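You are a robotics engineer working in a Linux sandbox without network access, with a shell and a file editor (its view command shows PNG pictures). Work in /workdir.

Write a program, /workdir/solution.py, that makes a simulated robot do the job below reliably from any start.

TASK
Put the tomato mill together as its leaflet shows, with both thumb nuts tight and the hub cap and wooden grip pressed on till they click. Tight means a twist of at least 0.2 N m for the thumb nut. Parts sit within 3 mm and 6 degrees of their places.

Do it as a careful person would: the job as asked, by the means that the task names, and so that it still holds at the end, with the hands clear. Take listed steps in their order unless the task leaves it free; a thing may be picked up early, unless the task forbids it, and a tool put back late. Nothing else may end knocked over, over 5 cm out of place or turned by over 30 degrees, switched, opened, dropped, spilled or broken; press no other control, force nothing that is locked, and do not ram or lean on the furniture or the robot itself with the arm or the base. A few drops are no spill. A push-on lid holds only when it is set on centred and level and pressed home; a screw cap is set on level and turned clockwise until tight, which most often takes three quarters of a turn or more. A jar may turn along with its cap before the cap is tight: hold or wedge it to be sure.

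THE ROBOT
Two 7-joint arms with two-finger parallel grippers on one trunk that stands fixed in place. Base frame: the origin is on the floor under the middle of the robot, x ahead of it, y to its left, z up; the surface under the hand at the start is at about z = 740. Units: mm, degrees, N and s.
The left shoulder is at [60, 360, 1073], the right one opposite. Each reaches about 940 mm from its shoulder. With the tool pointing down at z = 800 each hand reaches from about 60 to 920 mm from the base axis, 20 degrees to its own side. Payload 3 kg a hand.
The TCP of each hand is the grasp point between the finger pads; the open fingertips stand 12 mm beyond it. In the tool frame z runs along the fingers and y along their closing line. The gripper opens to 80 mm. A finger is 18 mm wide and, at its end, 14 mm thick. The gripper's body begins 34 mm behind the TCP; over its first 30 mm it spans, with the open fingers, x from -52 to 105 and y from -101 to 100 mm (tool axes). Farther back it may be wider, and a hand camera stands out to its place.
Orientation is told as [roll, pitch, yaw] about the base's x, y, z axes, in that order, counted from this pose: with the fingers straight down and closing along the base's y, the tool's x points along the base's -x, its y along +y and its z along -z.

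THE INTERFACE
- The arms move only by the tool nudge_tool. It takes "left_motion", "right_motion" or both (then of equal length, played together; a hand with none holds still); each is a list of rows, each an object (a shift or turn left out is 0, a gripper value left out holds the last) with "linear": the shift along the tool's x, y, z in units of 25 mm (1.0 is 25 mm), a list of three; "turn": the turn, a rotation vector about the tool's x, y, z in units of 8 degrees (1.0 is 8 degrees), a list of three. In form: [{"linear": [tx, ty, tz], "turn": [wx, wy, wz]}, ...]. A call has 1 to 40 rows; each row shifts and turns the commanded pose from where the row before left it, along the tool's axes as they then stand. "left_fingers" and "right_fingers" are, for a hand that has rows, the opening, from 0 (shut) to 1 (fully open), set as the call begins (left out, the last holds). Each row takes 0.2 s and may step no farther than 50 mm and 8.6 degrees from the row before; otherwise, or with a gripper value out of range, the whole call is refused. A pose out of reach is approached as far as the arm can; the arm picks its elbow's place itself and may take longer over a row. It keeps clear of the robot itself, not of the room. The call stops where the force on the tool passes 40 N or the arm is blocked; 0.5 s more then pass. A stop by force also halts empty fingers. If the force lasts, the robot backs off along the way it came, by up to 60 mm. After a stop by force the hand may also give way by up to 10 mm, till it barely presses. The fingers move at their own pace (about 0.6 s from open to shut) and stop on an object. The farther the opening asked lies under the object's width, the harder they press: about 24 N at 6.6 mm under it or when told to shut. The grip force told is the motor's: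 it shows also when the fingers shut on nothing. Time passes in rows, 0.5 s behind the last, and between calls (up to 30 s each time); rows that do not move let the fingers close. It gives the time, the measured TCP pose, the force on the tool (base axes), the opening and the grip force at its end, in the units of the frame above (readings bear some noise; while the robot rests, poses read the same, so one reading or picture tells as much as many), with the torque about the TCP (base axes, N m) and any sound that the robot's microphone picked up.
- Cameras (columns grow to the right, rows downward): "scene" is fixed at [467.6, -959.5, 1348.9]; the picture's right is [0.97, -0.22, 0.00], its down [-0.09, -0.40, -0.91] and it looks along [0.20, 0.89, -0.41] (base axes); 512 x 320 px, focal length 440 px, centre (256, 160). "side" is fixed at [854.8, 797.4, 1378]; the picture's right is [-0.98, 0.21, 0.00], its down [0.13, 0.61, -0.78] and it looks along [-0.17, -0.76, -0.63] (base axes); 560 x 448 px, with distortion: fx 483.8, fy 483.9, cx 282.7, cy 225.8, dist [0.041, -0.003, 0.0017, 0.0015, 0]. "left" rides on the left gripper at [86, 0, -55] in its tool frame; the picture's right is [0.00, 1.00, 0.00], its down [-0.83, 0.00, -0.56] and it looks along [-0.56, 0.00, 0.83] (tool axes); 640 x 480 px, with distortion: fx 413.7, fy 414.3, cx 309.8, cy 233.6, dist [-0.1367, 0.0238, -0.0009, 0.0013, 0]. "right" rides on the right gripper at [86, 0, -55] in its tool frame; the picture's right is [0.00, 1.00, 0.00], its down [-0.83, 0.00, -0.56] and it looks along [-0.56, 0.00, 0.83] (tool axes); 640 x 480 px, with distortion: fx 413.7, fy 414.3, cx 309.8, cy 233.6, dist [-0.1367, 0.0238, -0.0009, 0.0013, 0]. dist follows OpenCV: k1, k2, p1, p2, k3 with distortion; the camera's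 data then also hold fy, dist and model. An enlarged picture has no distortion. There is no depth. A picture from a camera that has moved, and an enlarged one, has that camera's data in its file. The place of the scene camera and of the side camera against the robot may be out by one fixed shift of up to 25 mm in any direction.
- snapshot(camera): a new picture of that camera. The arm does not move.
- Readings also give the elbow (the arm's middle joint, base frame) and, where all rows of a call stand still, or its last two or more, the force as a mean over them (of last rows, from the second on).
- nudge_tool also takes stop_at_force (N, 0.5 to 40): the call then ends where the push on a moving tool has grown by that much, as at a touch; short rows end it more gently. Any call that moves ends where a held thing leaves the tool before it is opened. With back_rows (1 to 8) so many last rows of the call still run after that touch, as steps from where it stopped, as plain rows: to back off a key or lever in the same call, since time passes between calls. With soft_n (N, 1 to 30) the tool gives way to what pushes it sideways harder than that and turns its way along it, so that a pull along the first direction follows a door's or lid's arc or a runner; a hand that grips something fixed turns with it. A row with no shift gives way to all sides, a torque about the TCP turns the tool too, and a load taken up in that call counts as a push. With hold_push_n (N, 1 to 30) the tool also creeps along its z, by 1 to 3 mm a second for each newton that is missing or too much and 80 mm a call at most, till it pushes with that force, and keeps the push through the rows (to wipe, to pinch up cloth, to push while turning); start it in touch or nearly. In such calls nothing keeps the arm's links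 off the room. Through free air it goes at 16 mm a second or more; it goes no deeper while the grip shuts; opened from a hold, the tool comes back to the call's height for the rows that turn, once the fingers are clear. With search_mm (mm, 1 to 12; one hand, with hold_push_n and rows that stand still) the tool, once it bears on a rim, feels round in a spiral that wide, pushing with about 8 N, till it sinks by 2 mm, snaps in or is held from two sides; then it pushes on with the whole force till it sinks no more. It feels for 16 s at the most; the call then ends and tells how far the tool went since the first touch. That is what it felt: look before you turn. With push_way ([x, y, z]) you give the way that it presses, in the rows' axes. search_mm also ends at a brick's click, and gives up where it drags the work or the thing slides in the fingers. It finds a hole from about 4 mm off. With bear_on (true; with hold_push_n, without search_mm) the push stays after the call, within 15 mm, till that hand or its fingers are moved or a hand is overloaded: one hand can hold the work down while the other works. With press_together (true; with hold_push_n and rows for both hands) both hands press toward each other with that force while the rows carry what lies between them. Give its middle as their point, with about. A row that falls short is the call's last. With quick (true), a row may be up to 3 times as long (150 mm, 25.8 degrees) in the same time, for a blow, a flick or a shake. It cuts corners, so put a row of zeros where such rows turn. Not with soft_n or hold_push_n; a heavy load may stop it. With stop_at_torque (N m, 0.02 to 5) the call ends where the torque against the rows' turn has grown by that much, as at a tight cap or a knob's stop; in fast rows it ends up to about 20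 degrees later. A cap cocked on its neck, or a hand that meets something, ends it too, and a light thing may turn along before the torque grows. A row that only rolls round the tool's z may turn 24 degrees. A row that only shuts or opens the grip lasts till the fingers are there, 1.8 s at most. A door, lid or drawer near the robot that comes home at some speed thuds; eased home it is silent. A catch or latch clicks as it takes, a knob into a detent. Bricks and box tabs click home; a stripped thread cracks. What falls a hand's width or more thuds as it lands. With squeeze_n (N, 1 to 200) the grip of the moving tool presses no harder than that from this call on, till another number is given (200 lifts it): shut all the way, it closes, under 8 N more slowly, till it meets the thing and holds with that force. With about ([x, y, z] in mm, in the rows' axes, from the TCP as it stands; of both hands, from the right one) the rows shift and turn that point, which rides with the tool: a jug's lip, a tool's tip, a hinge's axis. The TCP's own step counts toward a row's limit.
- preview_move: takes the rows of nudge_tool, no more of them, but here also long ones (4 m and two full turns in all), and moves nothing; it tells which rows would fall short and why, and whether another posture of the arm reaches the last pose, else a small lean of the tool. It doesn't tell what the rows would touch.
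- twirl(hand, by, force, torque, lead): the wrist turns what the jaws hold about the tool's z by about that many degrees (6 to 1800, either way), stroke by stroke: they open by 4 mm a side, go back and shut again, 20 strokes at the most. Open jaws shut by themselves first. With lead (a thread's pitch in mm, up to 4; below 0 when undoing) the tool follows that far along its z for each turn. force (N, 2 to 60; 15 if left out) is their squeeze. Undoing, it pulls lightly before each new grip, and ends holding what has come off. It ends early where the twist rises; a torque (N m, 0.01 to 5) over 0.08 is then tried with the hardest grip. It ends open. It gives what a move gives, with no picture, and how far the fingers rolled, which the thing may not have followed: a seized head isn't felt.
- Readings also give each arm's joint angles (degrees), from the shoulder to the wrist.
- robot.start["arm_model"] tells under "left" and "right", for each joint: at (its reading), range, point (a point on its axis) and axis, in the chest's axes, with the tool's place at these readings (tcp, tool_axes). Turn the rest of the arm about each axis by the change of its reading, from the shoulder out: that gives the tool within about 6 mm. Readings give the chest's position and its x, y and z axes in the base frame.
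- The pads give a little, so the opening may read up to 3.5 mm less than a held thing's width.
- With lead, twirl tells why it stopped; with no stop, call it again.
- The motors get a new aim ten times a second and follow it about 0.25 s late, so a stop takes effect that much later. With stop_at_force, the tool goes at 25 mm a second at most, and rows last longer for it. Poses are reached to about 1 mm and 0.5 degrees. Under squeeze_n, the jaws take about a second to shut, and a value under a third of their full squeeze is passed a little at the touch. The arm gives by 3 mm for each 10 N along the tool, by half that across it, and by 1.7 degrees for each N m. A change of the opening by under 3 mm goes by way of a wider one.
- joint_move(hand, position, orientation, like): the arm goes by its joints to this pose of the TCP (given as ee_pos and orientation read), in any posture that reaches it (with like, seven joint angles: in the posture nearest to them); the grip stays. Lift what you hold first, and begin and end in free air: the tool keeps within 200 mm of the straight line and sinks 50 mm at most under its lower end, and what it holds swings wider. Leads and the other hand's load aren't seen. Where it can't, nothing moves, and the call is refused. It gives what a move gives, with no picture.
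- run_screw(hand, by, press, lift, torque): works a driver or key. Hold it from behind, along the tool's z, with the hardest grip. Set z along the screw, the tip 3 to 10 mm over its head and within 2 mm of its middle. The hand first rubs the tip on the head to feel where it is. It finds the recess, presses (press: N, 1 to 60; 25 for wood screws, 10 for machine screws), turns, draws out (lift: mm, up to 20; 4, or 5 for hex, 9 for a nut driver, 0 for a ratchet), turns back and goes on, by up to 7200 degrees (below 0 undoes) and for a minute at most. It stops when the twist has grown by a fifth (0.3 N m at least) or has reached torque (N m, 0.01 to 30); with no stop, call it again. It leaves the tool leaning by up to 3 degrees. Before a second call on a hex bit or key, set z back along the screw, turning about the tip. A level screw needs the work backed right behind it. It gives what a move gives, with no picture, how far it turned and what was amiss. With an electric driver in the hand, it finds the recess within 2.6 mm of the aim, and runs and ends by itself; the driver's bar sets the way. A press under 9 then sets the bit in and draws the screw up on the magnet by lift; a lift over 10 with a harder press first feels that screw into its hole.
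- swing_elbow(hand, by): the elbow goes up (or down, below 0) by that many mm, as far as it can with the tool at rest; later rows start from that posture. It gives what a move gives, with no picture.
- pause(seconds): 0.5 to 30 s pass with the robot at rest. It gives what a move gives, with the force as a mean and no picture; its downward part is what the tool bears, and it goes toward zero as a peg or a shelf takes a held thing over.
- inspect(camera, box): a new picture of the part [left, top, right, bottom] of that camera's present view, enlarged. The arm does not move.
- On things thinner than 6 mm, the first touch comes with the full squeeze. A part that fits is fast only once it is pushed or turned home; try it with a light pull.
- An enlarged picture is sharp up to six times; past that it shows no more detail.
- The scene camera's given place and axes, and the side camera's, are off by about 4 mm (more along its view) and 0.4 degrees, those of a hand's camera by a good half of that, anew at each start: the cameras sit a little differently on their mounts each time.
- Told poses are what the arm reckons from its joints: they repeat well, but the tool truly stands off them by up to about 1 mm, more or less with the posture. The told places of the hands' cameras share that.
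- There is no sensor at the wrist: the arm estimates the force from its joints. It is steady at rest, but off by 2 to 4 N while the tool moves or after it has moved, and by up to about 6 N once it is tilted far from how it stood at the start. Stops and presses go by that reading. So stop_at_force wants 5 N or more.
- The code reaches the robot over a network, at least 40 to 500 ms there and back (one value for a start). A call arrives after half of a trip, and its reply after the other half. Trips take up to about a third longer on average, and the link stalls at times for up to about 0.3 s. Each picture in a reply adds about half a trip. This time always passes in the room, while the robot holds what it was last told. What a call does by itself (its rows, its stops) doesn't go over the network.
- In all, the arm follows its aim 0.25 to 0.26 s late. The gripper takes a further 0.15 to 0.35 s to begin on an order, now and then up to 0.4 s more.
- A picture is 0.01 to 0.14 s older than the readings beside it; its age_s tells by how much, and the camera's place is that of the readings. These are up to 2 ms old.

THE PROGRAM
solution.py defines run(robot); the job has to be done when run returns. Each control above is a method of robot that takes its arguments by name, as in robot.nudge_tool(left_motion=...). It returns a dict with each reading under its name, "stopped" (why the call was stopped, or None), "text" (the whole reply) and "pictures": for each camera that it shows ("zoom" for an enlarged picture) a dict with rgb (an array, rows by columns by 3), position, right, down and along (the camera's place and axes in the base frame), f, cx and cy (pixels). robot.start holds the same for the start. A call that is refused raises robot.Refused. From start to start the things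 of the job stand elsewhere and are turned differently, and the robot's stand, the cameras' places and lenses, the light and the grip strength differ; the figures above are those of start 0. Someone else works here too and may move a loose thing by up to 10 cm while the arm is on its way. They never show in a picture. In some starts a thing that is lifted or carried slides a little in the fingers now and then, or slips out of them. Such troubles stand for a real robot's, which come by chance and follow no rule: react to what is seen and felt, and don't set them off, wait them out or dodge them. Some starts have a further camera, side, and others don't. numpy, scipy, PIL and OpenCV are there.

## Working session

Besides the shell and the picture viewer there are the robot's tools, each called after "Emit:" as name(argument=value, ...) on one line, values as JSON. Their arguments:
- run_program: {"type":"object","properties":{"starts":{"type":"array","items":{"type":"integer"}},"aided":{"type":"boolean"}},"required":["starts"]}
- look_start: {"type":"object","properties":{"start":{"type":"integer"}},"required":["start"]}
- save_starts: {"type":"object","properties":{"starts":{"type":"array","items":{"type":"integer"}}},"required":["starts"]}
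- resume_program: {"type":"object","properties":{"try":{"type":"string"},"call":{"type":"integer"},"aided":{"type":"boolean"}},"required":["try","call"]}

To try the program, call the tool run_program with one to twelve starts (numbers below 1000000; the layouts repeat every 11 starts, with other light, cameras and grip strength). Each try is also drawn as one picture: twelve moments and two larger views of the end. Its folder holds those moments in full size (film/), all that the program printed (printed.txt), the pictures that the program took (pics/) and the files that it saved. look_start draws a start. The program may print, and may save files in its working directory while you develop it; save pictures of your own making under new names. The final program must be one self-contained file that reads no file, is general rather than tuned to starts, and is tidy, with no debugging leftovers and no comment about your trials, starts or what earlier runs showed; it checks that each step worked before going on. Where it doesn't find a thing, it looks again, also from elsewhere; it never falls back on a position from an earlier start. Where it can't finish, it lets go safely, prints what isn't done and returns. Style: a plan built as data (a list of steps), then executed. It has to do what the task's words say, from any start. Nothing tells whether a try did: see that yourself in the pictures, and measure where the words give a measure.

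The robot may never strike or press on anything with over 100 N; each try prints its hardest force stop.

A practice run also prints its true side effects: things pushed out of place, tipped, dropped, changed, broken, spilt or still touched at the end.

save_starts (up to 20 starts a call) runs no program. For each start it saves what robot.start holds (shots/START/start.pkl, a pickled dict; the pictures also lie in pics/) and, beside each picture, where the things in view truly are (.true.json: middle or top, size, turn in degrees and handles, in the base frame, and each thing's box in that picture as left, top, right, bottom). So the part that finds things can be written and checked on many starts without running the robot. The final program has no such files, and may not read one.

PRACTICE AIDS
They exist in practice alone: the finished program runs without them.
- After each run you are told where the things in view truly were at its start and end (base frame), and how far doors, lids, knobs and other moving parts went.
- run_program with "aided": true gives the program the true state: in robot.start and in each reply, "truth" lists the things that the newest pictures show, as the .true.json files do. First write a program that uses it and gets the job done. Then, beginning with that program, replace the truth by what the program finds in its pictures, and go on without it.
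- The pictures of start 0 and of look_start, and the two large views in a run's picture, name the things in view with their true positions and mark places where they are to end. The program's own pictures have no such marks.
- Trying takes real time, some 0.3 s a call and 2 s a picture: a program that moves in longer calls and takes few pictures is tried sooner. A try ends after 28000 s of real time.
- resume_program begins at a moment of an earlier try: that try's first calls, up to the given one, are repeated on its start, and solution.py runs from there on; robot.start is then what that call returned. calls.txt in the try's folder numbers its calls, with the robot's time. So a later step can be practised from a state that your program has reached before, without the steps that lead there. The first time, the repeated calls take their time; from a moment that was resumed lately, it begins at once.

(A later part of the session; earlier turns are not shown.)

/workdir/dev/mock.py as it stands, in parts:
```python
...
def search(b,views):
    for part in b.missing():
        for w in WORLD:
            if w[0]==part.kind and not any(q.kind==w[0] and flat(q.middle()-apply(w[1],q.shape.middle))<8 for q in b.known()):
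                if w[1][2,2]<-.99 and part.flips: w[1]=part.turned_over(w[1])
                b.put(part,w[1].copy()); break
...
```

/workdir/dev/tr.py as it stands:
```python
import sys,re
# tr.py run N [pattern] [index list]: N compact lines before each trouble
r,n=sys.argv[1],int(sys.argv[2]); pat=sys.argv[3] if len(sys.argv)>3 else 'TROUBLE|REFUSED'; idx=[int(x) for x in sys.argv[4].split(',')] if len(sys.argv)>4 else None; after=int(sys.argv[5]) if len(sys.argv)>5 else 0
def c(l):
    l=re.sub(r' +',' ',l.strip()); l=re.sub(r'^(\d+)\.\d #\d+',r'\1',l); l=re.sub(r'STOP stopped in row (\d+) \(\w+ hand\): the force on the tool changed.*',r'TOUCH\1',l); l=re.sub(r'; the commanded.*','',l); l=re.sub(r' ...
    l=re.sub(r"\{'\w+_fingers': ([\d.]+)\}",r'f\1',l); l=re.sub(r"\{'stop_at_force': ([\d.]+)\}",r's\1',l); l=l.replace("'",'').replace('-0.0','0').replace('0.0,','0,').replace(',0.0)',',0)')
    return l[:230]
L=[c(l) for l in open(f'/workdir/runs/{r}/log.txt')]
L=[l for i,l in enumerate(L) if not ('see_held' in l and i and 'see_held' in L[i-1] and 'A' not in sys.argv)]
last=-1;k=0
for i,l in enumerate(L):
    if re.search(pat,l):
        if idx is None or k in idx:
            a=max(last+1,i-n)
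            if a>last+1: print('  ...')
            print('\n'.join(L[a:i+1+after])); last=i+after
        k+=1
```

```bash
cd /workdir; cat src/c_vision.py src/b_models.py
```

```text
# ---------------------------------------------------------------- pictures

TABLE = 740.0
CAMERA = pose((86, 0, -55)) @ pose(turn=(0, -34.2, 0)) @ pose(turn=(0, 0, 90))   # in the tool frame
# Colours as log(red / green) and log(blue / green) against the table's grey, and how far they may stray.
TONES = {"red": (1.25, -0.05, 0.55), "brass": (0.25, -1.2, 0.5), "wood": (0.33, -0.5, 0.2),
         "steel": (0, 0, 0.16), "wire": (0, 0, 0.16), "white": (0.03, -0.05, 0.12), "black": (0, 0, 0.35)}


def finger_bodies(tool, opening):
    return [(FINGER, tool @ pose(turn=(0, 0, angle)) @ pose((0, opening / 2, 0))) for angle in (0, 180)]


def in_sight(points, eye, bodies):
    """Which of the points none of the bodies hides from the eye."""
    seen = np.ones(len(points), bool)
    for shape, T in bodies:
        back = inverse(T)
        seen[seen] = ~shape.hides(apply(back, points[seen]), apply(back, eye))
    return seen


class View:
    """A picture of a hand's camera, with the hand's pose and opening when it was taken."""

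    def __init__(self, picture, hand, tool, opening, mount=CAMERA, grey=None):
        self.image = np.asarray(picture["rgb"], np.float32)
        self.focal = np.array([picture["f"], picture.get("fy") or picture["f"]], float)
        self.centre = np.array([picture["cx"], picture["cy"]], float) - 0.5
        self.lens = np.zeros(5) if picture.get("dist") is None else np.array(picture["dist"], float)
        self.size = np.array(self.image.shape[1::-1])
        self.hand, self.tool, self.opening, self.grey, self.blockers = hand, tool, opening, grey, []
        self.smooth = cv2.GaussianBlur(self.image, (0, 0), max(0.7, self.focal[0] / 1500))
        self.mount_at(mount)

    def mount_at(self, mount):
        self.camera = self.tool @ mount
        self.shift(np.eye(4))
        self.fingers = finger_bodies(self.tool, self.opening)
        self.free = np.ones(self.image.shape[:2], np.uint8)
        for shape, T in self.fingers:
            for solid in shape.solids:
                spots = self.project(apply(T, solid.edges(4)[:, 0]), keep=True)
                cv2.fillConvexPoly(self.free, cv2.convexHull(np.round(spots).astype(np.int32)), 0)

    def shift(self, move):
        self.camera = move @ self.camera
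        self.eye, self.back = self.camera[:3, 3], inverse(self.camera)

    def project(self, points, keep=False):
        """Pixels of points; those behind the camera or far off its view are sent out of the picture."""
        p = apply(self.back, points)
        depth = np.maximum(p[..., 2], 1)
        x, y = p[..., 0] / depth, p[..., 1] / depth
        k1, k2, p1, p2, _ = self.lens
        r2 = np.minimum(x * x + y * y, 1.7)
        gain = 1 + k1 * r2 + k2 * r2 * r2
        spots = np.stack([x * gain + 2 * p1 * x * y + p2 * (r2 + 2 * x * x),
                          y * gain + p1 * (r2 + 2 * y * y) + 2 * p2 * x * y], -1) * self.focal + self.centre
        return spots if keep else np.where((p[..., 2] > 20)[..., None], spots, -1000)

    def within(self, spots, border=3):
        return ((spots >= border) & (spots < self.size - 1 - border)).all(-1)

    def sample(self, spots, image=None):
        shape = spots.shape[:-1]
        grid = spots.reshape(len(spots), -1, 2).astype(np.float32)
        out = cv2.remap(self.smooth if image is None else image, grid, None, cv2.INTER_LINEAR,
                        borderMode=cv2.BORDER_REPLICATE)
        return out.reshape(shape + out.shape[2:])

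    def sees(self, points, bodies):
        """Which of the points lie in the picture and aren't hidden by the fingers or the bodies."""
        seen = self.within(self.project(points))
        seen[seen] = in_sight(points[seen], self.eye, self.fingers + self.blockers + bodies)
        return seen

    def tone(self, colours, tone):
        """How well colours of this picture go with the named tone, from 0 to 1."""
        red, blue, spread = TONES[tone]
        c = np.log((colours + 6) / (self.grey + 6))
        off_red, off_blue = c[..., 0] - c[..., 1] - red, c[..., 2] - c[..., 1] - blue
        match = np.exp(-(off_red ** 2 + off_blue ** 2) / (2 * spread ** 2))
        if tone == "black":
            match = match * np.clip((-0.25 - c[..., 1]) / 0.35, 0, 1)
        if tone == "white":
            match = match * np.clip((c[..., 1] + 0.35) / 0.35, 0, 1)
        return match


# ---------------------------------------------------------------- fitting a model to pictures

REACH = 14      # samples on either side of an edge


class Fit(namedtuple("Fit", "pose edges colour shown")):
    """A fitted pose, the shares of its edges that were found and of its colours that match, and how much of it shows."""

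    @property
    def quality(self):
        return self.edges * min(1.0, self.colour / 0.3)

    @property
    def good(self):
        return self.quality > 0.38 and self.shown > 0.04


def profiles(view, points, ways, span):
    """Edge strength across each model edge, within span mm, and how a shift of the point moves across it."""
    spots = view.project(points)
    slopes = np.stack([view.project(points + 0.1 * axis) - spots for axis in (X, Y, Z)], -1) / 0.1
    along = np.einsum("nij,nj->ni", slopes, ways)
    weight = np.linalg.norm(along, axis=1)
    along = unit(along)
    across = along[:, ::-1] * (1, -1)
    gradient = np.einsum("ni,nij->nj", across, slopes)
    scale = np.linalg.norm(gradient, axis=1)
    blur = max(1.0, view.focal[0] / 900)
    pitch = np.maximum(span * scale / (REACH - 2), 0.6 * blur)
    offsets = np.arange(-REACH - 1, REACH + 2)[None, :, None] * pitch[:, None, None] * across[:, None]
    reach = np.maximum(0.4 * scale, 0.9)[:, None, None] * along[:, None]
    colours = sum(view.sample(spots[:, None] + offsets + k * reach) for k in (-1, 0, 1)) / 3
    level = np.sqrt(colours.mean(-1)[:, 1:-1] + 20)
    change = np.linalg.norm(colours[:, 2:] - colours[:, :-2], axis=-1) / level
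    floor = max(0.3, 2.0 * np.percentile(change, 30))
    return change, floor, gradient / scale[:, None], pitch / scale, np.minimum(weight / scale, 1), 1 / scale


def peaks(change, floor, pitch):
    """The four strongest edges of each profile: their offsets in mm and their strengths."""
    before, here, after = change[:, :-2], change[:, 1:-1], change[:, 2:]
    top = np.where((here > before) & (here >= after), here, 0)
    best = np.argsort(-top, 1)[:, :4]
    before, here, after, top = (np.take_along_axis(v, best, 1) for v in (before, here, after, top))
    offset = best + 1 - REACH + np.clip(0.5 * (before - after) / np.minimum(before - 2 * here + after, -1e-6), -0.5, 0.5)
    strength = top ** 2 / (top ** 2 + floor ** 2) * (0.35 + 0.65 * top / (top[:, :1] + 1e-6))
    return offset * pitch[:, None], strength


def fit_edges(edges, T, views, spread, spans, axes=None):
    """Move the pose T till the model's edges lie on the pictures' edges.

    edges(view, T) gives the visible edges in the model's frame. spread is how far T may be out: three
    shifts and three turns along the axes given (the base's, if none). Returns the pose and the share
    of the edges that were found.
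    """
    basis = np.kron(np.eye(2), np.eye(3) if axes is None else axes[:3, :3]) * np.maximum(spread, 1e-3)
    start, state, found = T, np.zeros(6), 0.0
    for turn, span in enumerate(spans):
        rows = []
        if turn < 2:
            models = [edges(view, T) for view in views]
        for view, (points, ways) in zip(views, models):
            if len(points) > 5:
                arms = points @ T[:3, :3].T
                change, floor, gradient, pitch, weight, pixel = profiles(view, arms + T[:3, 3], ways @ T[:3, :3].T, span)
                slope = np.hstack([gradient, np.radians(np.cross(arms, gradient))]) @ basis
                rows.append((slope, *peaks(change, floor, pitch), weight, pixel))
        if not rows:
            break
        slope, offset, strength, weight, pixel = (np.concatenate(v) for v in zip(*rows))
        count, step = len(slope), np.zeros(6)
        grain = np.maximum(0.7 * pixel, 0.15)
        if turn == 0:
            step = best_step(slope, offset, strength * weight[:, None], span)
        for width in np.geomspace(max(span / 5, 0.3), max(span / 12, 0.2), 6):
            width = np.maximum(width, grain)
            miss = offset - (slope @ step)[:, None]
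            share = strength * np.exp(-0.5 * (miss / width[:, None]) ** 2)
            total = share.sum(1)
            trust = weight * total / (total + 0.25) / width ** 2 * min(1.0, 16 * len(rows) / count)
            normal = slope.T @ (slope * trust[:, None]) + np.eye(6)
            pull = slope.T @ (trust * (share * miss).sum(1) / (total + 1e-9)) - (state + step)
            step = step + np.linalg.solve(normal, pull)
        miss = (offset - (slope @ step)[:, None]) / np.maximum(grain * 1.3, 0.35)[:, None]
        found = float(np.average((strength * np.exp(-0.5 * miss ** 2)).max(1), weights=weight + 1e-6))
        state = state + step
        move = basis @ state
        T = nudged(start, move[:3], move[3:])
    return T, found


def best_step(slope, offset, strength, span):
    """The step that meets the most edges, out of a grid over the three ways that move them most."""
    every = max(1, len(slope) // 250)
    slope, offset, strength = slope[::every], offset[::every], strength[::every]
    sizes, ways = np.linalg.eigh(slope.T @ slope / len(slope))
    width = span / 7
    ladders = []
    for size, way in zip(np.sqrt(np.maximum(sizes[-3:], 1e-9)), ways.T[-3:]):
        limit = min(2.5, span / (1.4 * size))
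        rungs = int(min(limit * size * 1.4 / width, 7))
        ladders.append(np.outer(np.linspace(-limit, limit, 2 * rungs + 1) * (rungs > 0), way))
    steps = (ladders[0][:, None, None] + ladders[1][None, :, None] + ladders[2][None, None]).reshape(-1, 6)
    grid = np.linspace(-2 * span, 2 * span, 85)
    table = (strength[:, :, None] * np.exp(-0.5 * ((offset[:, :, None] - grid) / width) ** 2)).max(1)
    cells = np.clip(np.round((steps @ slope.T - grid[0]) / (grid[1] - grid[0])), 0, 84).astype(int)
    return steps[np.argmax(table[np.arange(len(slope)), cells].mean(1) - 0.004 * (steps ** 2).sum(1))]


def fit(bodies, views, spread, others=(), spans=(5, 2, 1), axes=None, near=None):
    """Fit the bodies as one to the views, and tell the first one's pose.

    others are bodies that may hide them; near, if given, picks the points of theirs that count.
    """
    start = bodies[0][1]
    members = [(shape, inverse(start) @ T) for shape, T in bodies]
    others = [(shape, T) for shape, T in others if flat((T - start)[:3, 3]) < shape.radius + 220]

    def pick(view, T, points, most):
        """Of points in the first body's frame, a fair sample, and which of that sample the view shows."""
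        wanted = np.flatnonzero(near(apply(T, points))) if near else np.arange(len(points))
        wanted = wanted[::view.within(view.project(apply(T, points[wanted]))).sum() // most + 1]
        return wanted, view.sees(apply(T, points[wanted]), [(shape, T @ at) for shape, at in members] + others)

    def edges(view, T):
        lines = [(shape.outline(apply(inverse(T @ at), view.eye)), at) for shape, at in members]
        points = np.vstack([apply(at, points) for (points, _), at in lines])
        ways = np.vstack([ways @ at[:3, :3].T for (_, ways), at in lines])
        wanted, seen = pick(view, T, points, 600)
        return points[wanted[seen]], ways[wanted[seen]]

    T, found = fit_edges(edges, start, views, spread, spans, axes)
    shape, matches, shown = bodies[0][0], [np.zeros(0)], 0.0
    for view in views:
        front = np.flatnonzero(dots(unit(apply(inverse(T), view.eye) - shape.skin), shape.normals) > 0.25)
        wanted, seen = pick(view, T, shape.skin[front] + 0.3 * shape.normals[front], 150)
        shown, seen = max(shown, seen.sum() / max(len(seen), 1)), front[wanted[seen]]
        for tone in set(shape.tones[seen]):
            spots = view.project(apply(T, shape.skin[seen[shape.tones[seen] == tone]]))
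            matches.append(view.tone(view.sample(spots), tone))
    matches = np.concatenate(matches)
    return Fit(T, found, float(matches.mean()) if len(matches) else 0.0, shown)


def find_mount(views):
    """Where the camera truly sits on the hand, from the fingers' edges in its pictures."""
    share = np.linspace(0, 1, 14)[:, None, None]
    points = (FINGER_EDGES[:, 0] * (1 - share) + FINGER_EDGES[:, 1] * share).reshape(-1, 3)
    ways = np.tile(unit(FINGER_EDGES[:, 1] - FINGER_EDGES[:, 0]), (len(share), 1))
    back = inverse(CAMERA)

    def edges(view, T):
        near = points + (0, view.opening / 2, 0)
        p, w = np.vstack([near, near * (1, -1, 1)]), np.vstack([ways, ways * (1, -1, 1)])
        p, w = apply(back, p), w @ back[:3, :3].T
        seen = view.within(view.project(apply(T, p)))
        return p[seen], w[seen]

    for view in views:
        view.eye, view.back = np.zeros(3), np.eye(4)
    tries = [fit_edges(edges, pose((0, 0, depth)), views, (3, 3, 4, 0.05, 0.05, 0.3), (7, 2, 1, 0.7))
             for depth in (-10, -5, 0, 5, 10)]
    T, found = max(tries, key=lambda t: t[1])
    return CAMERA @ inverse(T), found


POST = 78.0        # the posts' distance from the mill's axis
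CRANK = 48.0       # the crank pin's distance from the axis


def post(x):
    return Solid([(8, 18), (8, 123), (4, 123), (4, 173), (3.2, 173.5), (2.9, 176)], at=pose((x, 0, 0)))


def paddle(angle):
    return box((10.5, -10, -1.7), (36, 10, 1.7), pose(turn=(0, 0, angle)) @ pose((0, 6.3, 9), (46, 0, 0)), "black")


SHAPES = {
    "stand": Shape([Solid([(8, 4), (8, 16), (6, 18)], stretch=(87, 49.5), tone="red"), Solid([(20, 0), (20, 4)]),
                    Solid([(47.3, 18), (47.3, 22)], tone="red"), bore(43, 18, 22, tone="red"),
                    post(POST), post(-POST)], 1.5),
    "cup": Shape([Solid([(41, 0), (41, 52)], tone="white"), bore(38, 3, 52, tone="white")], 3),
    "bowl": Shape([Solid([(44, 0), (44, 7), (63, 50)]), box((-91, -12, 45), (91, 12, 50)),
                   Solid([(34, 0), (34, 3), (41, 3), (41, 7), (60, 50)], hollow=True),
                   bore(5, 45, 50, POST), bore(5, 45, 50, -POST)], 2.5),
    "sieve": Shape([Solid([(40, 0), (40, 3), (6, 3), (6, 16), (4.5, 21)])], 2),
    "spindle": Shape([Solid([(11.3, 0), (12, 14), (12, 25)], tone="black"), Solid([(7, 25), (7, 80.5), (6, 81.5)]),
                      Solid([(5.1, 81.5), (5.1, 92), (4.1, 94)], 6), Solid([(3, 94), (3, 100), (2, 102)]),
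                      paddle(31.8), paddle(151.8), paddle(271.8), bore(6.5, 0, 19, tone="black")], 1.2),
    "sleeve": Shape([Solid([(9.45, 0), (9.45, 22)], tone="black"), bore(4.5, 0, 22, tone="black")], 1),
    "spring": Shape([Solid([(10.1, 0), (10.1, 40.6)], tone="wire"), bore(8.3, 0, 41, tone="wire")], 1),
    "bridge": Shape([box((-91, -14, 0), (91, 14, 12), tone="red"), bore(7.8, 0, 12, tone="red"),
                     bore(4.9, 0, 12, POST, tone="red"), bore(4.9, 0, 12, -POST, tone="red")], 2),
    "nut": Shape([Solid([(8, 0), (8, 4.4), (13.5, 4.4), (13.5, 13.8)], tone="brass"), bore(4.4, 0, 14, tone="brass")], 1),
    "crank": Shape([Solid([(12.3, 0), (12.3, 12)]), box((8, -6.5, 0), (56, 6.5, 12)), bore(5.4, 0, 12, sides=6),
                    Solid([(4, 12), (4, 26), (3, 28)], at=pose((CRANK, 0, 0)))], 1),
    "cap": Shape([Solid([(10.3, 0), (10.3, 11.2), (9.6, 12.8), (5, 13.7), (1, 14)], tone="red"), bore(3.3, 0, 9, tone="red")], 1),
    "grip": Shape([Solid([(12.5, 0), (12.5, 33.5), (11.7, 35.3), (1, 36)], tone="wood"), bore(4.3, 0, 18, tone="wood")], 1),
}

# Edges of the finger on the tool's +y side, measured from its pad's face.
FINGER_EDGES = np.array([
    [(8.4, 13.4, 9.35), (8.3, 1.5, 9.45)], [(8.68, 14.44, 7.0), (9.02, 14.23, -5.8)],
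    [(8.35, 9.36, 8.5), (8.7, 9.35, 0.0)], [(8.6, 7.98, -6.76), (-7.4, 8.0, -6.77)],
    [(-8.4, 0.7, -6.2), (-8.06, 7.4, -6.57)], [(-8.8, 8.5, -7.6), (-10.3, 16.3, -21.5)],
    [(9.0, 16.1, -7.4), (10.0, 22.0, -17.0)]])
FINGER = Shape([box((-9.5, 0, -7), (9.5, 15, 12)),
                box((-11, 0, -26), (11, 8.5, 1), pose((0, 7.3, -6.5), (30, 0, 0))),
                box((-11.5, 15.5, -40), (11.5, 28, -22))], 3)
# What the hand takes up besides its fingers: body, plug, camera with its bracket, wrist and cable.
PALM = Shape([box((-24, -101, -60), (24, 101, -34)), box((-32, -102, -112), (32, 102, -42)),
              box((-53, -30, -85), (-24, 30, -39)), box((70, -16, -85), (108, 16, -44)),
              box((24, -16, -105), (90, 16, -62)), Solid([(52, -330), (52, -105)]),
              box((-25, 0, -165), (25, 92, -112), pose(turn=(0, 0, -45)))], 4)
```

```bash
cd /workdir; grep -n "TROUBLE\|carry_out" runs/020_start12/log.txt | cut -c1-120; python3 dev/tr.py 020_start12 48 'TROUBLE the grip' 0 | cut -c1-215
```

```text
1:   0.0 #0 > carry_out stand
70: 110.3 #60   TROUBLE the stand can't be seen where it was slid to
94: 149.4 #83 > carry_out cup
127: 177.8 #100    TROUBLE the cup can't be made out between the fingers
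195: 239.7 #138 > carry_out bowl
305: 300.7 #181   TROUBLE the bowl doesn't go home
401: 381.9 #231 > carry_out sieve
424: 417.1 #248    TROUBLE the grip slipped out of the fingers
534: 557.9 #325 > carry_out spindle
598: 592.0 #355 > carry_out sleeve
651: 632.8 #379 > carry_out sleeve
699: 663.8 #400 > carry_out spring
775: 734.0 #439 > carry_out bridge
851: 778.5 #473 > carry_out nut
915: 984.1 #504 > carry_out nut
975:1186.7 #534 > carry_out spindle
992:1198.8 #543 > carry_out crank
1055:1229.5 #567 > carry_out cap
1063:1232.6 #569     TROUBLE the grip can't be seen where last found
1130:1291.1 #605 > carry_out grip
1260:1393.5 #666    TROUBLE the grip doesn't go home
1405:1517.5 #740    TROUBLE the grip doesn't go home
1556:1658.5 #820    TROUBLE the grip doesn't go home
1706:1795.1 #900    TROUBLE the grip doesn't go home
1715:1810.3 #905   TROUBLE the grip didn't meet the table
  ...
371 . l 2 s12 (710.1,110.1,908.9) (24.2,-0.5,-73.3) F (-0.3,0.9,-4.0) w 2.4
372 . l 1 (709.8,110,909.2) (24.0,-0.6,-73.6) F (-1.8,0.9,-4.0) w 2.4
372 > lower bowl
378 . l 24 s6 (709.8,110.1,863.9) (24.3,-0.7,-73.7) F (0,0.6,0.1) w 2.4 TOUCH24
378 < lower (1.0)
378 > line_up bowl
378 fit264 see_held bowl [l62] e0.65 c0.81 s0.76 d (0.2,0.5,0.4) (0.3,-0.3,0) mid (765.9,127.5,843.2) y89.7 t0.4 TRUE (767,128,843) y-85.0 t0 z(818,868)
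378 fit267 views_of stand+ [l62] e0.52 c0.62 s0.22 d (-0.1,-0.1,0) (0,0,-0.1) mid (765.8,127.4,828.0) y-84.5 t0.0 TRUE (766,128,828) y-84.0 t0 z(740,916)
378 fit268 views_of stand~ [l62] e0.69 c0.85 s0.21 d (0.3,0.3,0.7) (0,0,0) mid (766.0,127.6,828.7) y-84.5 t0.0 TRUE (766,128,828) y-84.0 t0 z(740,916)
378 fit269 views_of stand+ [r63] e0.52 c0.73 s0.17 d (0.7,1.0,-1.2) (0,0,-0.1) mid (766.5,128.3,826.8) y-84.6 t0.0 TRUE (766,128,828) y-84.0 t0 z(740,916)
378 fit270 views_of stand~ [r63] e0.68 c0.87 s0.35 d (0.3,0.5,0.7) (0,0,0) mid (766.0,127.8,828.7) y-84.5 t0.0 TRUE (766,128,828) y-84.0 t0 z(740,916)
378 fit271 line_up bowl [l62, r63] e0.59 c0.81 s0.73 d (-0.3,-0.2,-0.6) (-0.2,0.1,0) mid (765.6,127.4,842.6) y89.7 t0.4 TRUE (767,128,843) y-85.0 t0 z(818,868)
378 fit272 line_up bowl~ [l62, r63] e0.70 c0.88 s0.50 d (-0.1,-0.2,-0.2) (0.1,-0.1,6.3) mid (765.5,127.1,842.4) y96.0 t0.4 TRUE (767,128,843) y-85.0 t0 z(818,868)
378 > gap bowl
378 < gap (-0.1,1.3)
378 > let_go left
380 . l 2 f0.23 (709.8,109.9,864.0) (24.1,-0.2,-73.7) F (0,0.8,-0.2) w 17.5
381 . l 5 (702.8,108.6,906.9) (24.1,-0.2,-73.7) F (-0.1,-0.4,-1.4) w 17.5
381 > confirm bowl bowl
381 fit273 views_of stand+ [l64] e0.53 c0.49 s0.26 d (0,0.3,0) (0,0,0.1) mid (765.8,127.7,828.0) y-84.4 t0.0 TRUE (766,128,828) y-84.0 t0 z(740,916)
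381 fit274 views_of stand~ [l64] e0.72 c0.86 s0.34 d (0.4,0.3,0.1) (0,0,-0.1) mid (766.2,127.9,828.1) y-84.5 t0.0 TRUE (766,128,828) y-84.0 t0 z(740,916)
381 fit275 views_of stand+ [r65] e0.52 c0.69 s0.17 d (0.6,0.6,-1.3) (0,0,-0.1) mid (766.4,128.3,826.7) y-84.5 t0.0 TRUE (766,128,828) y-84.0 t0 z(740,916)
381 fit276 views_of stand~ [r65] e0.64 c0.87 s0.38 d (0,0,-0.2) (0,0,-0.1) mid (765.8,127.7,827.8) y-84.5 t0.0 TRUE (766,128,828) y-84.0 t0 z(740,916)
381 fit277 fit_on_guide bowl [l64, r65] e0.51 c0.86 s0.88 d (-1.0,0.1,1.0) (-0.3,0.3,1.0) mid (765.0,127.9,844.0) y90.8 t0.4 TRUE (766,128,843) y-85.0 t0 z(818,868)
381 > gap bowl
381 < gap (1.5,1.0)
381 > carry_out sieve
381 > gap sieve
381 < gap (-81.0,238.8)
381 > bring_on sieve
381 > pick grip right
394 . l 2 (703.4,108.0,955.0) (24.0,-0.2,-73.7) F (-1.0,0.3,-0.4) w 17.5
398 . l 14 f1.0 (460.7,340.2,1102.5) (0,-0.1,-0.2) F (-0.2,0.2,-0.8) w 80.1
403 . r 21 f0.47 (869.3,-152.0,954.9) (0.2,25.6,180.0) F (-0.2,0.2,0.1) w 37.8
403 fit290 refit recheck sieve [r66] e0.79 c0.82 s0.96 d (-4.5,2.7,0.1) (0,0,0) mid (889.1,-70.7,750.6) y0.0 t0.0 TRUE (891,-71,750) y-90.0 t0 z(740,761)
403 fit293 refit recheck spring [r66] e0.57 c0.81 s0.84 d (-2.9,0,0) (0,0,0) mid (792.4,-174.7,760.3) y0.0 t0.0 TRUE (795,-175,760) y-118.0 t0 z(740,781)
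405 . r 4 (870.5,-151.1,817.9) (0,25.8,179.7) F (-0.7,1.0,1.0) w 37.8
405 fit294 refit look_close grip [r67] e0.66 c0.56 s0.82 d (-0.5,0.1,-0.2) (0,0,0) mid (881.1,-150.7,757.8) y0.0 t0.0 TRUE (881,-151,758) y-123.0 t0 z(740,776)
406 . r 3 (869.6,-150.8,795.7) (-0.1,26.0,-180.0) F (0.5,0.1,-0.8) w 37.8
407 . r 2 s9 (869.5,-151.0,789.0) (-0.1,26.0,-180.0) F (-0.4,0,0.9) w 37.8
409 . r 4 s9 (877.1,-150.9,772.7) (-0.1,26.0,-180.0) F (-0.8,-0.8,-0.8) w 37.8
411 . r 3 f0.0 (877.1,-150.9,772.6) (-0.1,26.0,-180.0) F (-0.4,-1.1,-0.3) w 24.1
411 > lift right
412 . r 4 s14 (877.1,-150.7,787.7) (-0.1,26.0,-180.0) F (-0.2,0.4,0.2) w 24.1
412 < lift (1.0)
412 fit295 see_held grip [r68] e0.71 c0.55 s0.86 d (-0.5,-0.1,1.0) (0.1,0,0) mid (880.1,-150.8,773.5) y0.1 t0.2 TRUE (881,-151,773) y-123.0 t0 z(755,791)
412 > set_down right
417 . r 16 (629.8,-38.4,803.1) (-0.1,26.0,-179.9) F (0.5,-0.1,0.3) w 0.0 STOP r16 the held thing left the tool
417 TROUBLE the grip slipped out of the fingers
```

```bash
cd /workdir; cat > dev/lg.py <<'E'
import sys,re
# lg.py run a b [regex to drop]: compact log lines a..b
r,a,b=sys.argv[1],int(sys.argv[2]),int(sys.argv[3]); drop=sys.argv[4] if len(sys.argv)>4 else r'> gap|> line_up|> lower|> lift|< lift'
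def c(l):
    l=re.sub(r' +',' ',l.strip()); l=re.sub(r'^(\d+)\.\d #\d+',r'\1',l); l=re.sub(r'STOP stopped in row (\d+) \(\w+ hand\): the force on the tool changed.*',r'TOUCH\1',l); l=re.sub(r'; the commanded.*','',l); l=re.sub(r'stopped in row (\d+) \(\w+ hand\): ',r'r\1 ',l)
    l=re.sub(r"\{'\w+_fingers': ([\d.]+)\}",r'f\1',l); l=re.sub(r"\{'stop_at_force': ([\d.]+)\}",r's\1',l); l=l.replace("'",'').replace('-0.0','0').replace('0.0,','0,').replace(',0.0)',',0)')
    l=re.sub(r' z\(\d+,\d+\)','',l)
    return l[:260]
L=open(f'/workdir/runs/{r}/log.txt').read().split('\n')[a-1:b]
print('\n'.join(c(l) for l in L if not re.search(drop,l)))
E
python3 dev/lg.py 020_start12 975 1260 '> gap|> line_up|> lower|> lift|< lift|views_of (stand|crank\+|spindle\+)|recheck' | cut -c1-190 | head -150
```

```text
1186 > carry_out spindle
1186 > true_up spindle
1189 . l 7 f0.38 (765.3,127.5,964.3) (0,-0.1,-55.0) F (0.4,0.8,-0.6) w 30.1
1190 . l 1 (765.7,127.0,964.1) (-0.1,-0.2,-54.7) F (0.4,0.7,-0.8) w 30.1
1190 > askew spindle
1190 fit624 refit askew stand+ [l139] e0.58 c0.00 s0.00 d (-0.3,-0.2,0.2) (0,0,0.1) mid (765.1,126.7,828.2) y-84.6 t0.0 TRUE (766,128,828) y-85.0 t0
1190 fit625 refit_rider spindle [l139] e0.60 c0.70 s0.38 d (-1.4,-0.6,0) (0,0,-3.9) mid (762.8,129.9,875.0) y-89.1 t0.0 TRUE (770,128,875) y155.0 t0
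1190 < askew (-4.5)
1191 . l 2 (765.4,126.7,948.4) (-0.1,0.3,-54.7) F (-0.6,0.6,-0.2) w 30.1
1194 . l 10 s8 (765.3,126.2,918.3) (0,0.3,-54.7) F (-1.0,0.1,0.3) w 30.1
1195 . l 3 f0.0 (765.2,126.7,918.7) (-0.1,-0.2,-54.7) F (-1.0,0.6,0.4) w 9.4
1197 . l 2 f0.3 (765.2,126.6,918.7) (-0.1,-0.2,-54.7) F (-0.7,0.4,0.1) w 24.5
1198 . l 5 (764.8,126.9,963.5) (-0.1,-0.2,-54.7) F (-0.2,-0.8,-1.7) w 24.5
1198 > askew spindle
1198 fit626 refit askew stand+ [l140] e0.67 c0.00 s0.00 d (-0.1,0.5,0.1) (0,0,0) mid (765.0,127.1,828.1) y-84.6 t0.0 TRUE (766,128,828) y-85.0 t0
1198 fit627 refit_rider spindle [l140] e0.62 c0.78 s0.39 d (-0.1,0.1,-0.1) (0,0,-1.6) mid (762.5,130.4,874.9) y-86.2 t0.0 TRUE (770,127,875) y155.0 t0
1198 < askew (-1.6)
1198 > carry_out crank
1198 < gap (-165.5,187.4)
1198 > bring_on crank
1198 > pick crank left
1201 . l 6 f0.48 (686.7,-43.2,954.3) (0.2,0.4,-90.5) F (1.3,0.9,-1.4) w 38.5
1203 . l 4 (686.3,-43.8,800.1) (0.1,0.2,-90.3) F (-0.6,0.2,-0.9) w 38.5
1203 fit631 refit look_close crank [l142] e0.79 c0.85 s0.91 d (-0.9,-0.3,0) (0,0,-0.4) mid (674.3,-62.1,754.0) y-121.0 t0.0 TRUE (674,-63,754) y-121.0 t0
1205 . l 3 (685.5,-43.6,782.2) (-0.2,-0.1,-90.8) F (0.1,0.2,-0.2) w 38.5
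1206 . l 2 s9 (685.4,-43.2,773.4) (-0.3,-0.1,-90.8) F (-0.3,1.1,-0.3) w 38.5
1207 . l 4 s9 (685.4,-42.9,755.5) (-0.3,-0.1,-90.8) F (0.4,1.2,-1.8) w 38.5
1208 . l 3 f0.0 (685.4,-42.8,755.7) (-0.2,0,-90.8) F (0.2,1.4,-1.3) w 22.0
1210 . l 4 s14 (685.6,-43.1,769.5) (-0.2,0,-90.8) F (1.0,0.5,-3.2) w 22.0
1210 fit632 see_held crank [l143] e0.70 c0.89 s0.55 d (0,-1.2,1.0) (0.5,0.1,1.0) mid (674.8,-63.4,768.9) y-119.8 t0.6 TRUE (676,-65,768) y-117.0 t0
1214 . l 16 (764.6,128.3,954.4) (0,-0.8,-57.5) F (-0.5,-0.2,-0.6) w 22.0
1215 . l 1 (764.8,128.7,954.2) (0.1,-0.4,-57.1) F (-0.6,0.1,-1.9) w 22.0
1215 fit635 see_held crank [l144] e0.74 c0.92 s0.56 d (0.5,-0.7,-0.6) (-0.2,-0.1,0.2) mid (767.5,105.2,953.2) y-86.0 t0.2 TRUE (769,104,953) y-84.0 t1
1215 fit636 see_held crank [l144] e0.75 c0.92 s0.56 d (0.6,-0.9,4.3) (-0.2,-0.1,0.1) mid (767.7,105.0,953.0) y-86.0 t0.1 TRUE (769,104,953) y-84.0 t1
1215 fit638 views_of spindle+ [l144] e0.62 c0.82 s0.36 d (0.4,-0.2,0.1) (0,0,-0.1) mid (762.9,130.2,875.1) y-86.3 t0.0 TRUE (770,127,875) y155.0 t0
1215 fit639 refit_rider spindle [l144] e0.51 c0.78 s0.37 d (0,0,0.1) (0,0,-0.5) mid (762.9,130.2,875.1) y-86.8 t0.0 TRUE (770,127,875) y155.0 t0
1215 fit640 views_of spindle~ [l144] e0.61 c0.34 s0.63 d (0.3,-0.5,0.2) (0,0,0) mid (763.2,129.7,875.2) y-86.8 t0.0 TRUE (770,127,875) y155.0 t0
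1215 fit641 line_up crank [l144] e0.76 c0.93 s0.55 d (0.2,-0.2,-0.7) (-0.1,-0.2,-0.1) mid (767.6,105.0,952.5) y-86.1 t0.3 TRUE (769,104,953) y-84.0 t1
1215 < gap (33.1,1.3)
1216 . l 2 (764.2,128.2,949.4) (0.1,0.1,-57.7) F (-0.4,-0.3,-1.3) w 22.0
1217 . l 2 (765.0,128.9,945.7) (0.1,0.2,-57.7) F (0.5,-0.5,-1.7) w 22.0
1221 . l 14 s6 (764.1,128.7,921.6) (0.1,-0.4,-57.7) F (-0.3,-1.0,2.7) w 22.0
1221 < lower (1.0)
1221 fit642 see_held crank [l145] e0.78 c0.78 s0.48 d (0.1,-0.2,0) (-0.7,-0.4,-0.1) mid (766.5,105.1,920.9) y-86.7 t1.0 TRUE (768,104,920) y-84.0 t1
1221 fit645 views_of spindle+ [l145] e0.64 c0.90 s0.25 d (-0.2,-0.8,0.1) (0,0,0) mid (762.7,129.4,875.1) y-86.8 t0.0 TRUE (770,127,875) y155.0 t0
1221 fit646 refit_rider spindle [l145] e0.57 c0.93 s0.23 d (0.5,-0.1,0.1) (0,0,-3.3) mid (763.4,129.4,875.1) y-90.1 t0.0 TRUE (770,127,875) y155.0 t0
1221 fit647 views_of spindle~ [l145] e0.69 c0.70 s0.23 d (0.2,-0.4,0.3) (0,0,0) mid (763.6,129.0,875.3) y-90.1 t0.0 TRUE (770,127,875) y155.0 t0
1221 fit648 line_up crank [l145] e0.79 c0.80 s0.51 d (-0.1,0.1,-0.5) (-0.1,0.1,-0.1) mid (766.4,105.3,920.4) y-86.8 t1.1 TRUE (768,104,920) y-84.0 t1
1221 < gap (1.5,2.9)
1223 . l 4 s12 (764.1,129.0,926.1) (0.1,-0.3,-57.7) F (0.8,-1.3,-1.4) w 22.0
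1224 . l 1 (765.0,127.7,925.7) (0.1,0.6,-61.0) F (0.5,-0.5,-0.8) w 22.0
1225 . l 4 s6 (765.0,127.6,921.6) (0.6,0.5,-61.0) F (-0.1,-0.2,3.7) w 22.0
1225 < lower (1.0)
1225 fit649 see_held crank [l146] e0.75 c0.80 s0.49 d (0.1,-0.2,-0.3) (0.4,0.2,-0.2) mid (766.1,103.7,920.0) y-90.2 t0.6 TRUE (768,103,920) y-87.0 t1
1225 fit652 views_of spindle+ [l146] e0.66 c0.95 s0.21 d (0.1,0.1,0.1) (0,0,0.2) mid (763.5,129.5,875.1) y-89.9 t0.0 TRUE (770,127,875) y155.0 t0
1225 fit653 refit_rider spindle [l146] e0.63 c0.93 s0.22 d (0.3,-0.4,0.1) (0,0,-0.5) mid (763.8,129.2,875.1) y-90.4 t0.0 TRUE (770,127,875) y155.0 t0
1225 fit654 views_of spindle~ [l146] e0.60 c0.61 s0.24 d (0.1,-0.3,0.2) (0,0,0) mid (763.9,128.8,875.2) y-90.4 t0.0 TRUE (770,127,875) y155.0 t0
1225 fit655 line_up crank [l146] e0.76 c0.80 s0.48 d (0,0.2,-0.4) (0,0,-0.1) mid (766.1,103.8,919.7) y-90.2 t0.5 TRUE (768,103,920) y-87.0 t1
1225 < gap (0.5,0.2)
1225 > let_go left
1227 . l 2 f0.48 (765.0,127.6,921.6) (0.6,0.6,-61.0) F (0.7,-0.7,0.5) w 38.1
1229 . l 5 (764.9,127.6,963.6) (0.6,0.6,-61.0) F (0.6,-1.7,-1.4) w 38.1
1229 > confirm crank crank
1229 fit656 views_of spindle+ [l147] e0.68 c0.86 s0.19 d (0.1,0.4,0) (0,0,-0.2) mid (764.0,129.6,875.0) y-90.6 t0.0 TRUE (770,127,875) y155.0 t0
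1229 fit657 refit_rider spindle [l147] e0.48 c0.98 s0.19 d (-0.3,-0.2,0) (0,0,3.5) mid (763.5,129.2,875.0) y-87.1 t0.0 TRUE (770,127,875) y155.0 t0
1229 fit658 views_of spindle~ [l147] e0.58 c0.82 s0.23 d (0.1,0.1,0) (0,0,0) mid (763.5,129.4,875.0) y-87.1 t0.0 TRUE (770,127,875) y155.0 t0
1229 fit659 fit_on_guide crank [l147] e0.69 c0.77 s0.90 d (0.6,-0.8,0) (1.9,-0.1,-1.7) mid (767.3,102.8,918.8) y-88.5 t1.9 TRUE (768,103,919) y-87.0 t5
1229 < gap (0.4,1.8)
1229 > carry_out cap
1229 > press_on cap
1229 < gap (-178.0,259.2)
1229 > bring_on cap
1229 > pick cap left
1232 . l 8 f0.42 (599.0,-73.6,955.0) (0.1,0.1,-45.4) F (-0.3,-1.3,-0.4) w 33.9
1232 TROUBLE the grip cant be seen where last found
1232 > survey cap
1236 . l 11 f1.0 (640.3,300.1,1039.9) (0,8.2,-0.1) F (0.1,-1.3,-1.1) w 79.8
1238 . l 6 f1.0 (640.4,129.9,1040.0) (0,8.0,0.1) F (0.3,0.4,-0.7) w 79.8
1241 . l 8 f1.0 (460.6,339.3,1102.5) (0,-0.2,0) F (-0.5,0.4,-1.2) w 79.8
1245 . r 10 f1.0 (638.5,-21.0,1039.9) (0.3,7.8,0.1) F (1.7,-0.3,-0.1) w 80.1
1248 . r 6 f1.0 (639.9,-189.4,1040.1) (-0.2,8.1,0.1) F (0.2,-1.6,-0.6) w 80.1
1248 sightings669 grip (703,-100,758) t0 m0.89 sc0.84 q0.64 | (703,-100,758) t179 m0.64 sc0.60 q0.48 | (733,-237,752) t90 m0.58 sc0.58 q0.39 TRUE (702,-99,758) y-118.0 t0
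1248 > seek_on_table grip
1248 > take_lookout right
1255 . r 7 f1.0 (606.4,-139.6,955.2) (0.1,-14.0,21.8) F (1.1,-0.9,-1.0) w 80.1
1256 . r 2 (606.0,-139.2,905.0) (0,-13.9,21.8) F (1.4,0.2,0) w 80.1
1256 < take_lookout (1.0)
1256 fit670 refit turned_best grip [r153] e0.70 c0.66 s0.89 d (-0.2,1.1,0) (0,0,0) mid (702.6,-99.0,758.0) y0.0 t0.0 TRUE (702,-99,758) y-118.0 t0
1256 > press_on cap
1256 < gap (-178.0,259.2)
1256 > bring_on cap
1256 > pick cap left
1257 . r 2 (605.4,-138.7,955.0) (0,-13.9,21.8) F (2.2,0,-0.4) w 80.1
1260 . r 10 f1.0 (460.3,-340.3,1102.2) (-0.1,-0.2,0.2) F (1.5,-1.2,0) w 80.1
1266 . l 17 f0.42 (600.3,-72.8,954.3) (0.1,-0.1,-45.0) F (-0.2,-0.1,-1.3) w 33.9
1267 . l 4 (599.8,-74.1,800.4) (0.1,-0.1,-45.1) F (-0.4,-0.9,0.1) w 33.9
1267 fit673 refit look_close cap [l155] e0.89 c0.58 s0.89 d (-0.6,-0.3,0.3) (0,0,0) mid (599.5,-73.5,747.3) y0 t0.0 TRUE (600,-73,747) y-52.0 t0
1269 . l 3 (599.3,-73.1,780.3) (0.1,-0.1,-45.0) F (-0.4,-0.3,-1.0) w 33.9
1270 . l 2 s9 (599.4,-73.0,772.3) (0.1,-0.1,-45.0) F (-0.5,-0.6,-1.0) w 33.9
1271 . l 4 s9 (599.4,-73.1,754.0) (0.1,-0.1,-45.0) F (-0.4,-0.7,-0.8) w 33.9
1273 . l 3 f0.0 (599.4,-73.1,754.0) (0.1,-0.1,-45.0) F (-0.3,-0.8,-0.6) w 20.3
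1274 . l 4 s14 (599.5,-73.0,769.0) (0.1,-0.1,-45.0) F (-1.1,0.4,0.1) w 20.3
1274 fit674 see_held cap [l156] e0.89 c0.51 s0.89 d (-0.1,0.1,1.3) (0.3,0.3,0) mid (599.4,-72.9,762.8) y0.0 t0.3 TRUE (600,-73,762) y-53.0 t0
1279 . l 21 (766.4,126.9,951.8) (-0.1,-0.3,-42.2) F (-0.5,0.5,-1.1) w 20.3
1280 . l 1 (766.4,126.9,951.9) (0,-0.3,-42.2) F (-0.4,0.9,-1.1) w 20.3
1280 fit677 see_held cap [l157] e0.83 c0.59 s0.89 d (0,0,0.1) (-0.1,-0.1,0) mid (766.3,127.0,945.8) y2.8 t0.0 TRUE (767,127,945) y-50.0 t0
1280 fit680 views_of spindle+ [l157] e0.61 c0.79 s0.13 d (0.1,0.2,0.1) (0,0,-0.1) mid (763.6,129.5,875.1) y-87.2 t0.0 TRUE (770,127,875) y155.0 t0
1280 fit681 refit_rider spindle [l157] e0.46 c0.84 s0.11 d (0.5,-0.4,0) (0,0,4.4) mid (763.9,128.9,875.0) y-82.7 t0.0 TRUE (770,127,875) y155.0 t0
1280 fit682 views_of spindle~ [l157] e0.54 c0.72 s0.38 d (-0.2,0.2,0) (0,0,0) mid (763.6,129.0,875.0) y-82.7 t0.0 TRUE (770,127,875) y155.0 t0
1280 fit683 line_up cap [l157] e0.83 c0.59 s0.89 d (0.2,-0.1,0) (0,0,0) mid (766.5,126.9,945.8) y2.8 t0.0 TRUE (767,127,945) y-50.0 t0
1280 < gap (20.8,1.2)
1282 . l 2 (766.7,125.8,946.2) (0,-0.4,-37.8) F (-0.4,-0.6,-0.8) w 20.3
1283 . l 2 (766.5,125.9,943.2) (0,-0.3,-37.8) F (-0.4,-0.6,-0.9) w 20.3
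1285 . l 8 s6 (766.6,125.9,933.5) (0,-0.3,-37.8) F (0,-0.4,0.1) w 20.3 TOUCH8
1285 < lower (1.0)
1285 fit684 see_held cap [l158] e0.80 c0.61 s0.89 d (-0.3,0.2,0.2) (0.1,0.1,0) mid (766.2,126.2,927.6) y7.2 t0.1 TRUE (767,126,927) y-46.0 t0
1285 fit687 views_of spindle+ [l158] e0.60 c0.36 s0.05 d (0.1,-0.2,0) (0,0,0.1) mid (763.9,128.7,875.0) y-82.7 t0.0 TRUE (770,127,875) y155.0 t0
1285 fit688 refit_rider spindle [l158] e0.53 c0.65 s0.04 d (0.3,-0.3,0) (0,0,-1.1) mid (764.3,128.5,875.0) y-83.8 t0.0 TRUE (770,127,875) y155.0 t0
1285 fit689 views_of spindle~ [l158] e0.00 c0.11 s0.10 d (0,0,0) (0,0,0) mid (763.9,128.7,875.0) y-82.7 t0.0 TRUE (770,127,875) y155.0 t0
1285 fit690 line_up cap [l158] e0.80 c0.61 s0.89 d (-0.1,0.1,0.1) (0,0.1,0) mid (766.1,126.3,927.7) y7.2 t0.1 TRUE (767,126,927) y-46.0 t0
1285 < gap (2.7,1.1)
1288 . l 8 s12 (766.4,125.8,932.2) (0.1,-0.5,-37.8) F (-0.9,-0.3,-0.7) w 20.3 TOUCH7
1288 > let_go left
1289 . l 2 f0.42 (766.4,125.8,932.2) (0.1,-0.4,-37.8) F (1.0,-1.0,-0.4) w 34.3
1291 . l 5 (766.5,125.2,977.1) (0.1,-0.5,-37.8) F (0.4,-1.0,-0.9) w 34.3
1291 > confirm cap cap
1291 fit691 views_of spindle+ [l159] e0.66 c0.50 s0.03 d (-0.3,0.2,0) (0,0,0) mid (763.6,128.8,875.0) y-82.7 t0.0 TRUE (770,127,875) y155.0 t0
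1291 fit692 refit_rider spindle [l159] e0.50 c0.63 s0.04 d (2.1,1.2,0) (0,0,0.5) mid (765.6,130,875.0) y-82.2 t0.0 TRUE (770,127,875) y155.0 t0
1291 fit693 views_of spindle~ [l159] e0.00 c0.01 s0.04 d (0,0,0) (0,0,0) mid (763.6,128.8,875.0) y-82.7 t0.0 TRUE (770,127,875) y155.0 t0
1291 fit694 fit_on_guide cap [l159] e0.88 c0.76 s0.89 d (-0.8,0.4,0.9) (0.1,0.2,0) mid (765.8,126.1,925.9) y-82.7 t0.3 TRUE (766,126,925) y-46.0 t0
1291 fit695 fit_on_guide cap [l159] e0.89 c0.75 s0.89 d (-1.1,0.7,-3.6) (0.1,0.3,0) mid (765.4,126.4,926.4) y-82.7 t0.3 TRUE (766,126,925) y-46.0 t0
1291 < gap (0.9,0.9)
1291 > carry_out grip
1291 > press_on grip
1291 < gap (-177.5,187.9)
1291 > bring_on grip
1291 > pick grip left
1294 . l 7 f0.47 (704.0,-98.6,955.3) (0,0,-44.7) F (-0.2,0.7,-1.1) w 38.1
1297 . l 4 (702.4,-100.4,817.6) (0,0,-44.7) F (0.6,-0.5,-1.1) w 38.1
1297 fit698 refit look_close grip [l161] e0.65 c0.68 s0.88 d (-1.0,-0.3,0.1) (0,0,0) mid (701.6,-99.3,758.1) y0.0 t0.0 TRUE (702,-99,758) y-118.0 t0
1298 . l 3 (700.9,-100,798.6) (0,0,-45.2) F (-0.1,-0.5,-1.1) w 38.1
1299 . l 2 s9 (701.8,-99.0,790.2) (0,0,-45.2) F (0,-0.1,-0.9) w 38.1
1301 . l 4 s9 (701.7,-99.0,772.5) (0,0,-45.2) F (-0.2,-1.4,0.6) w 38.1
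1302 . l 3 f0.0 (701.7,-98.9,772.1) (0,0,-45.2) F (0.1,-0.9,0.2) w 23.4
1304 . l 4 s14 (701.7,-99.0,786.1) (0,0,-45.2) F (0.1,0,-0.9) w 23.4
1304 fit699 see_held grip [l162] e0.77 c0.68 s0.88 d (1.1,-1.1,-2.0) (1.0,1.0,0) mid (703.1,-100.4,770.1) y-0.2 t1.5 TRUE (702,-99,772) y-119.0 t0
1304 fit700 see_held grip [l162] e0.78 c0.67 s0.87 d (1.2,-1.2,2.9) (1.1,1.1,0) mid (703.2,-100.5,770.0) y-0.2 t1.5 TRUE (702,-99,772) y-119.0 t0
1308 . l 18 (766.4,79.9,981.2) (-0.2,-1.4,-43.4) F (0,0.4,-0.9) w 23.4
1309 . l 1 (766.8,78.9,979.4) (-0.1,-1.3,-43.4) F (0.3,0.1,-1.2) w 23.4
1309 fit702 see_held grip [l163] e0.75 c0.69 s0.87 d (0.4,-0.5,-0.5) (0.1,0.1,0) mid (769.0,76.8,963.0) y1.6 t0.3 TRUE (767,79,966) y-117.0 t1
```

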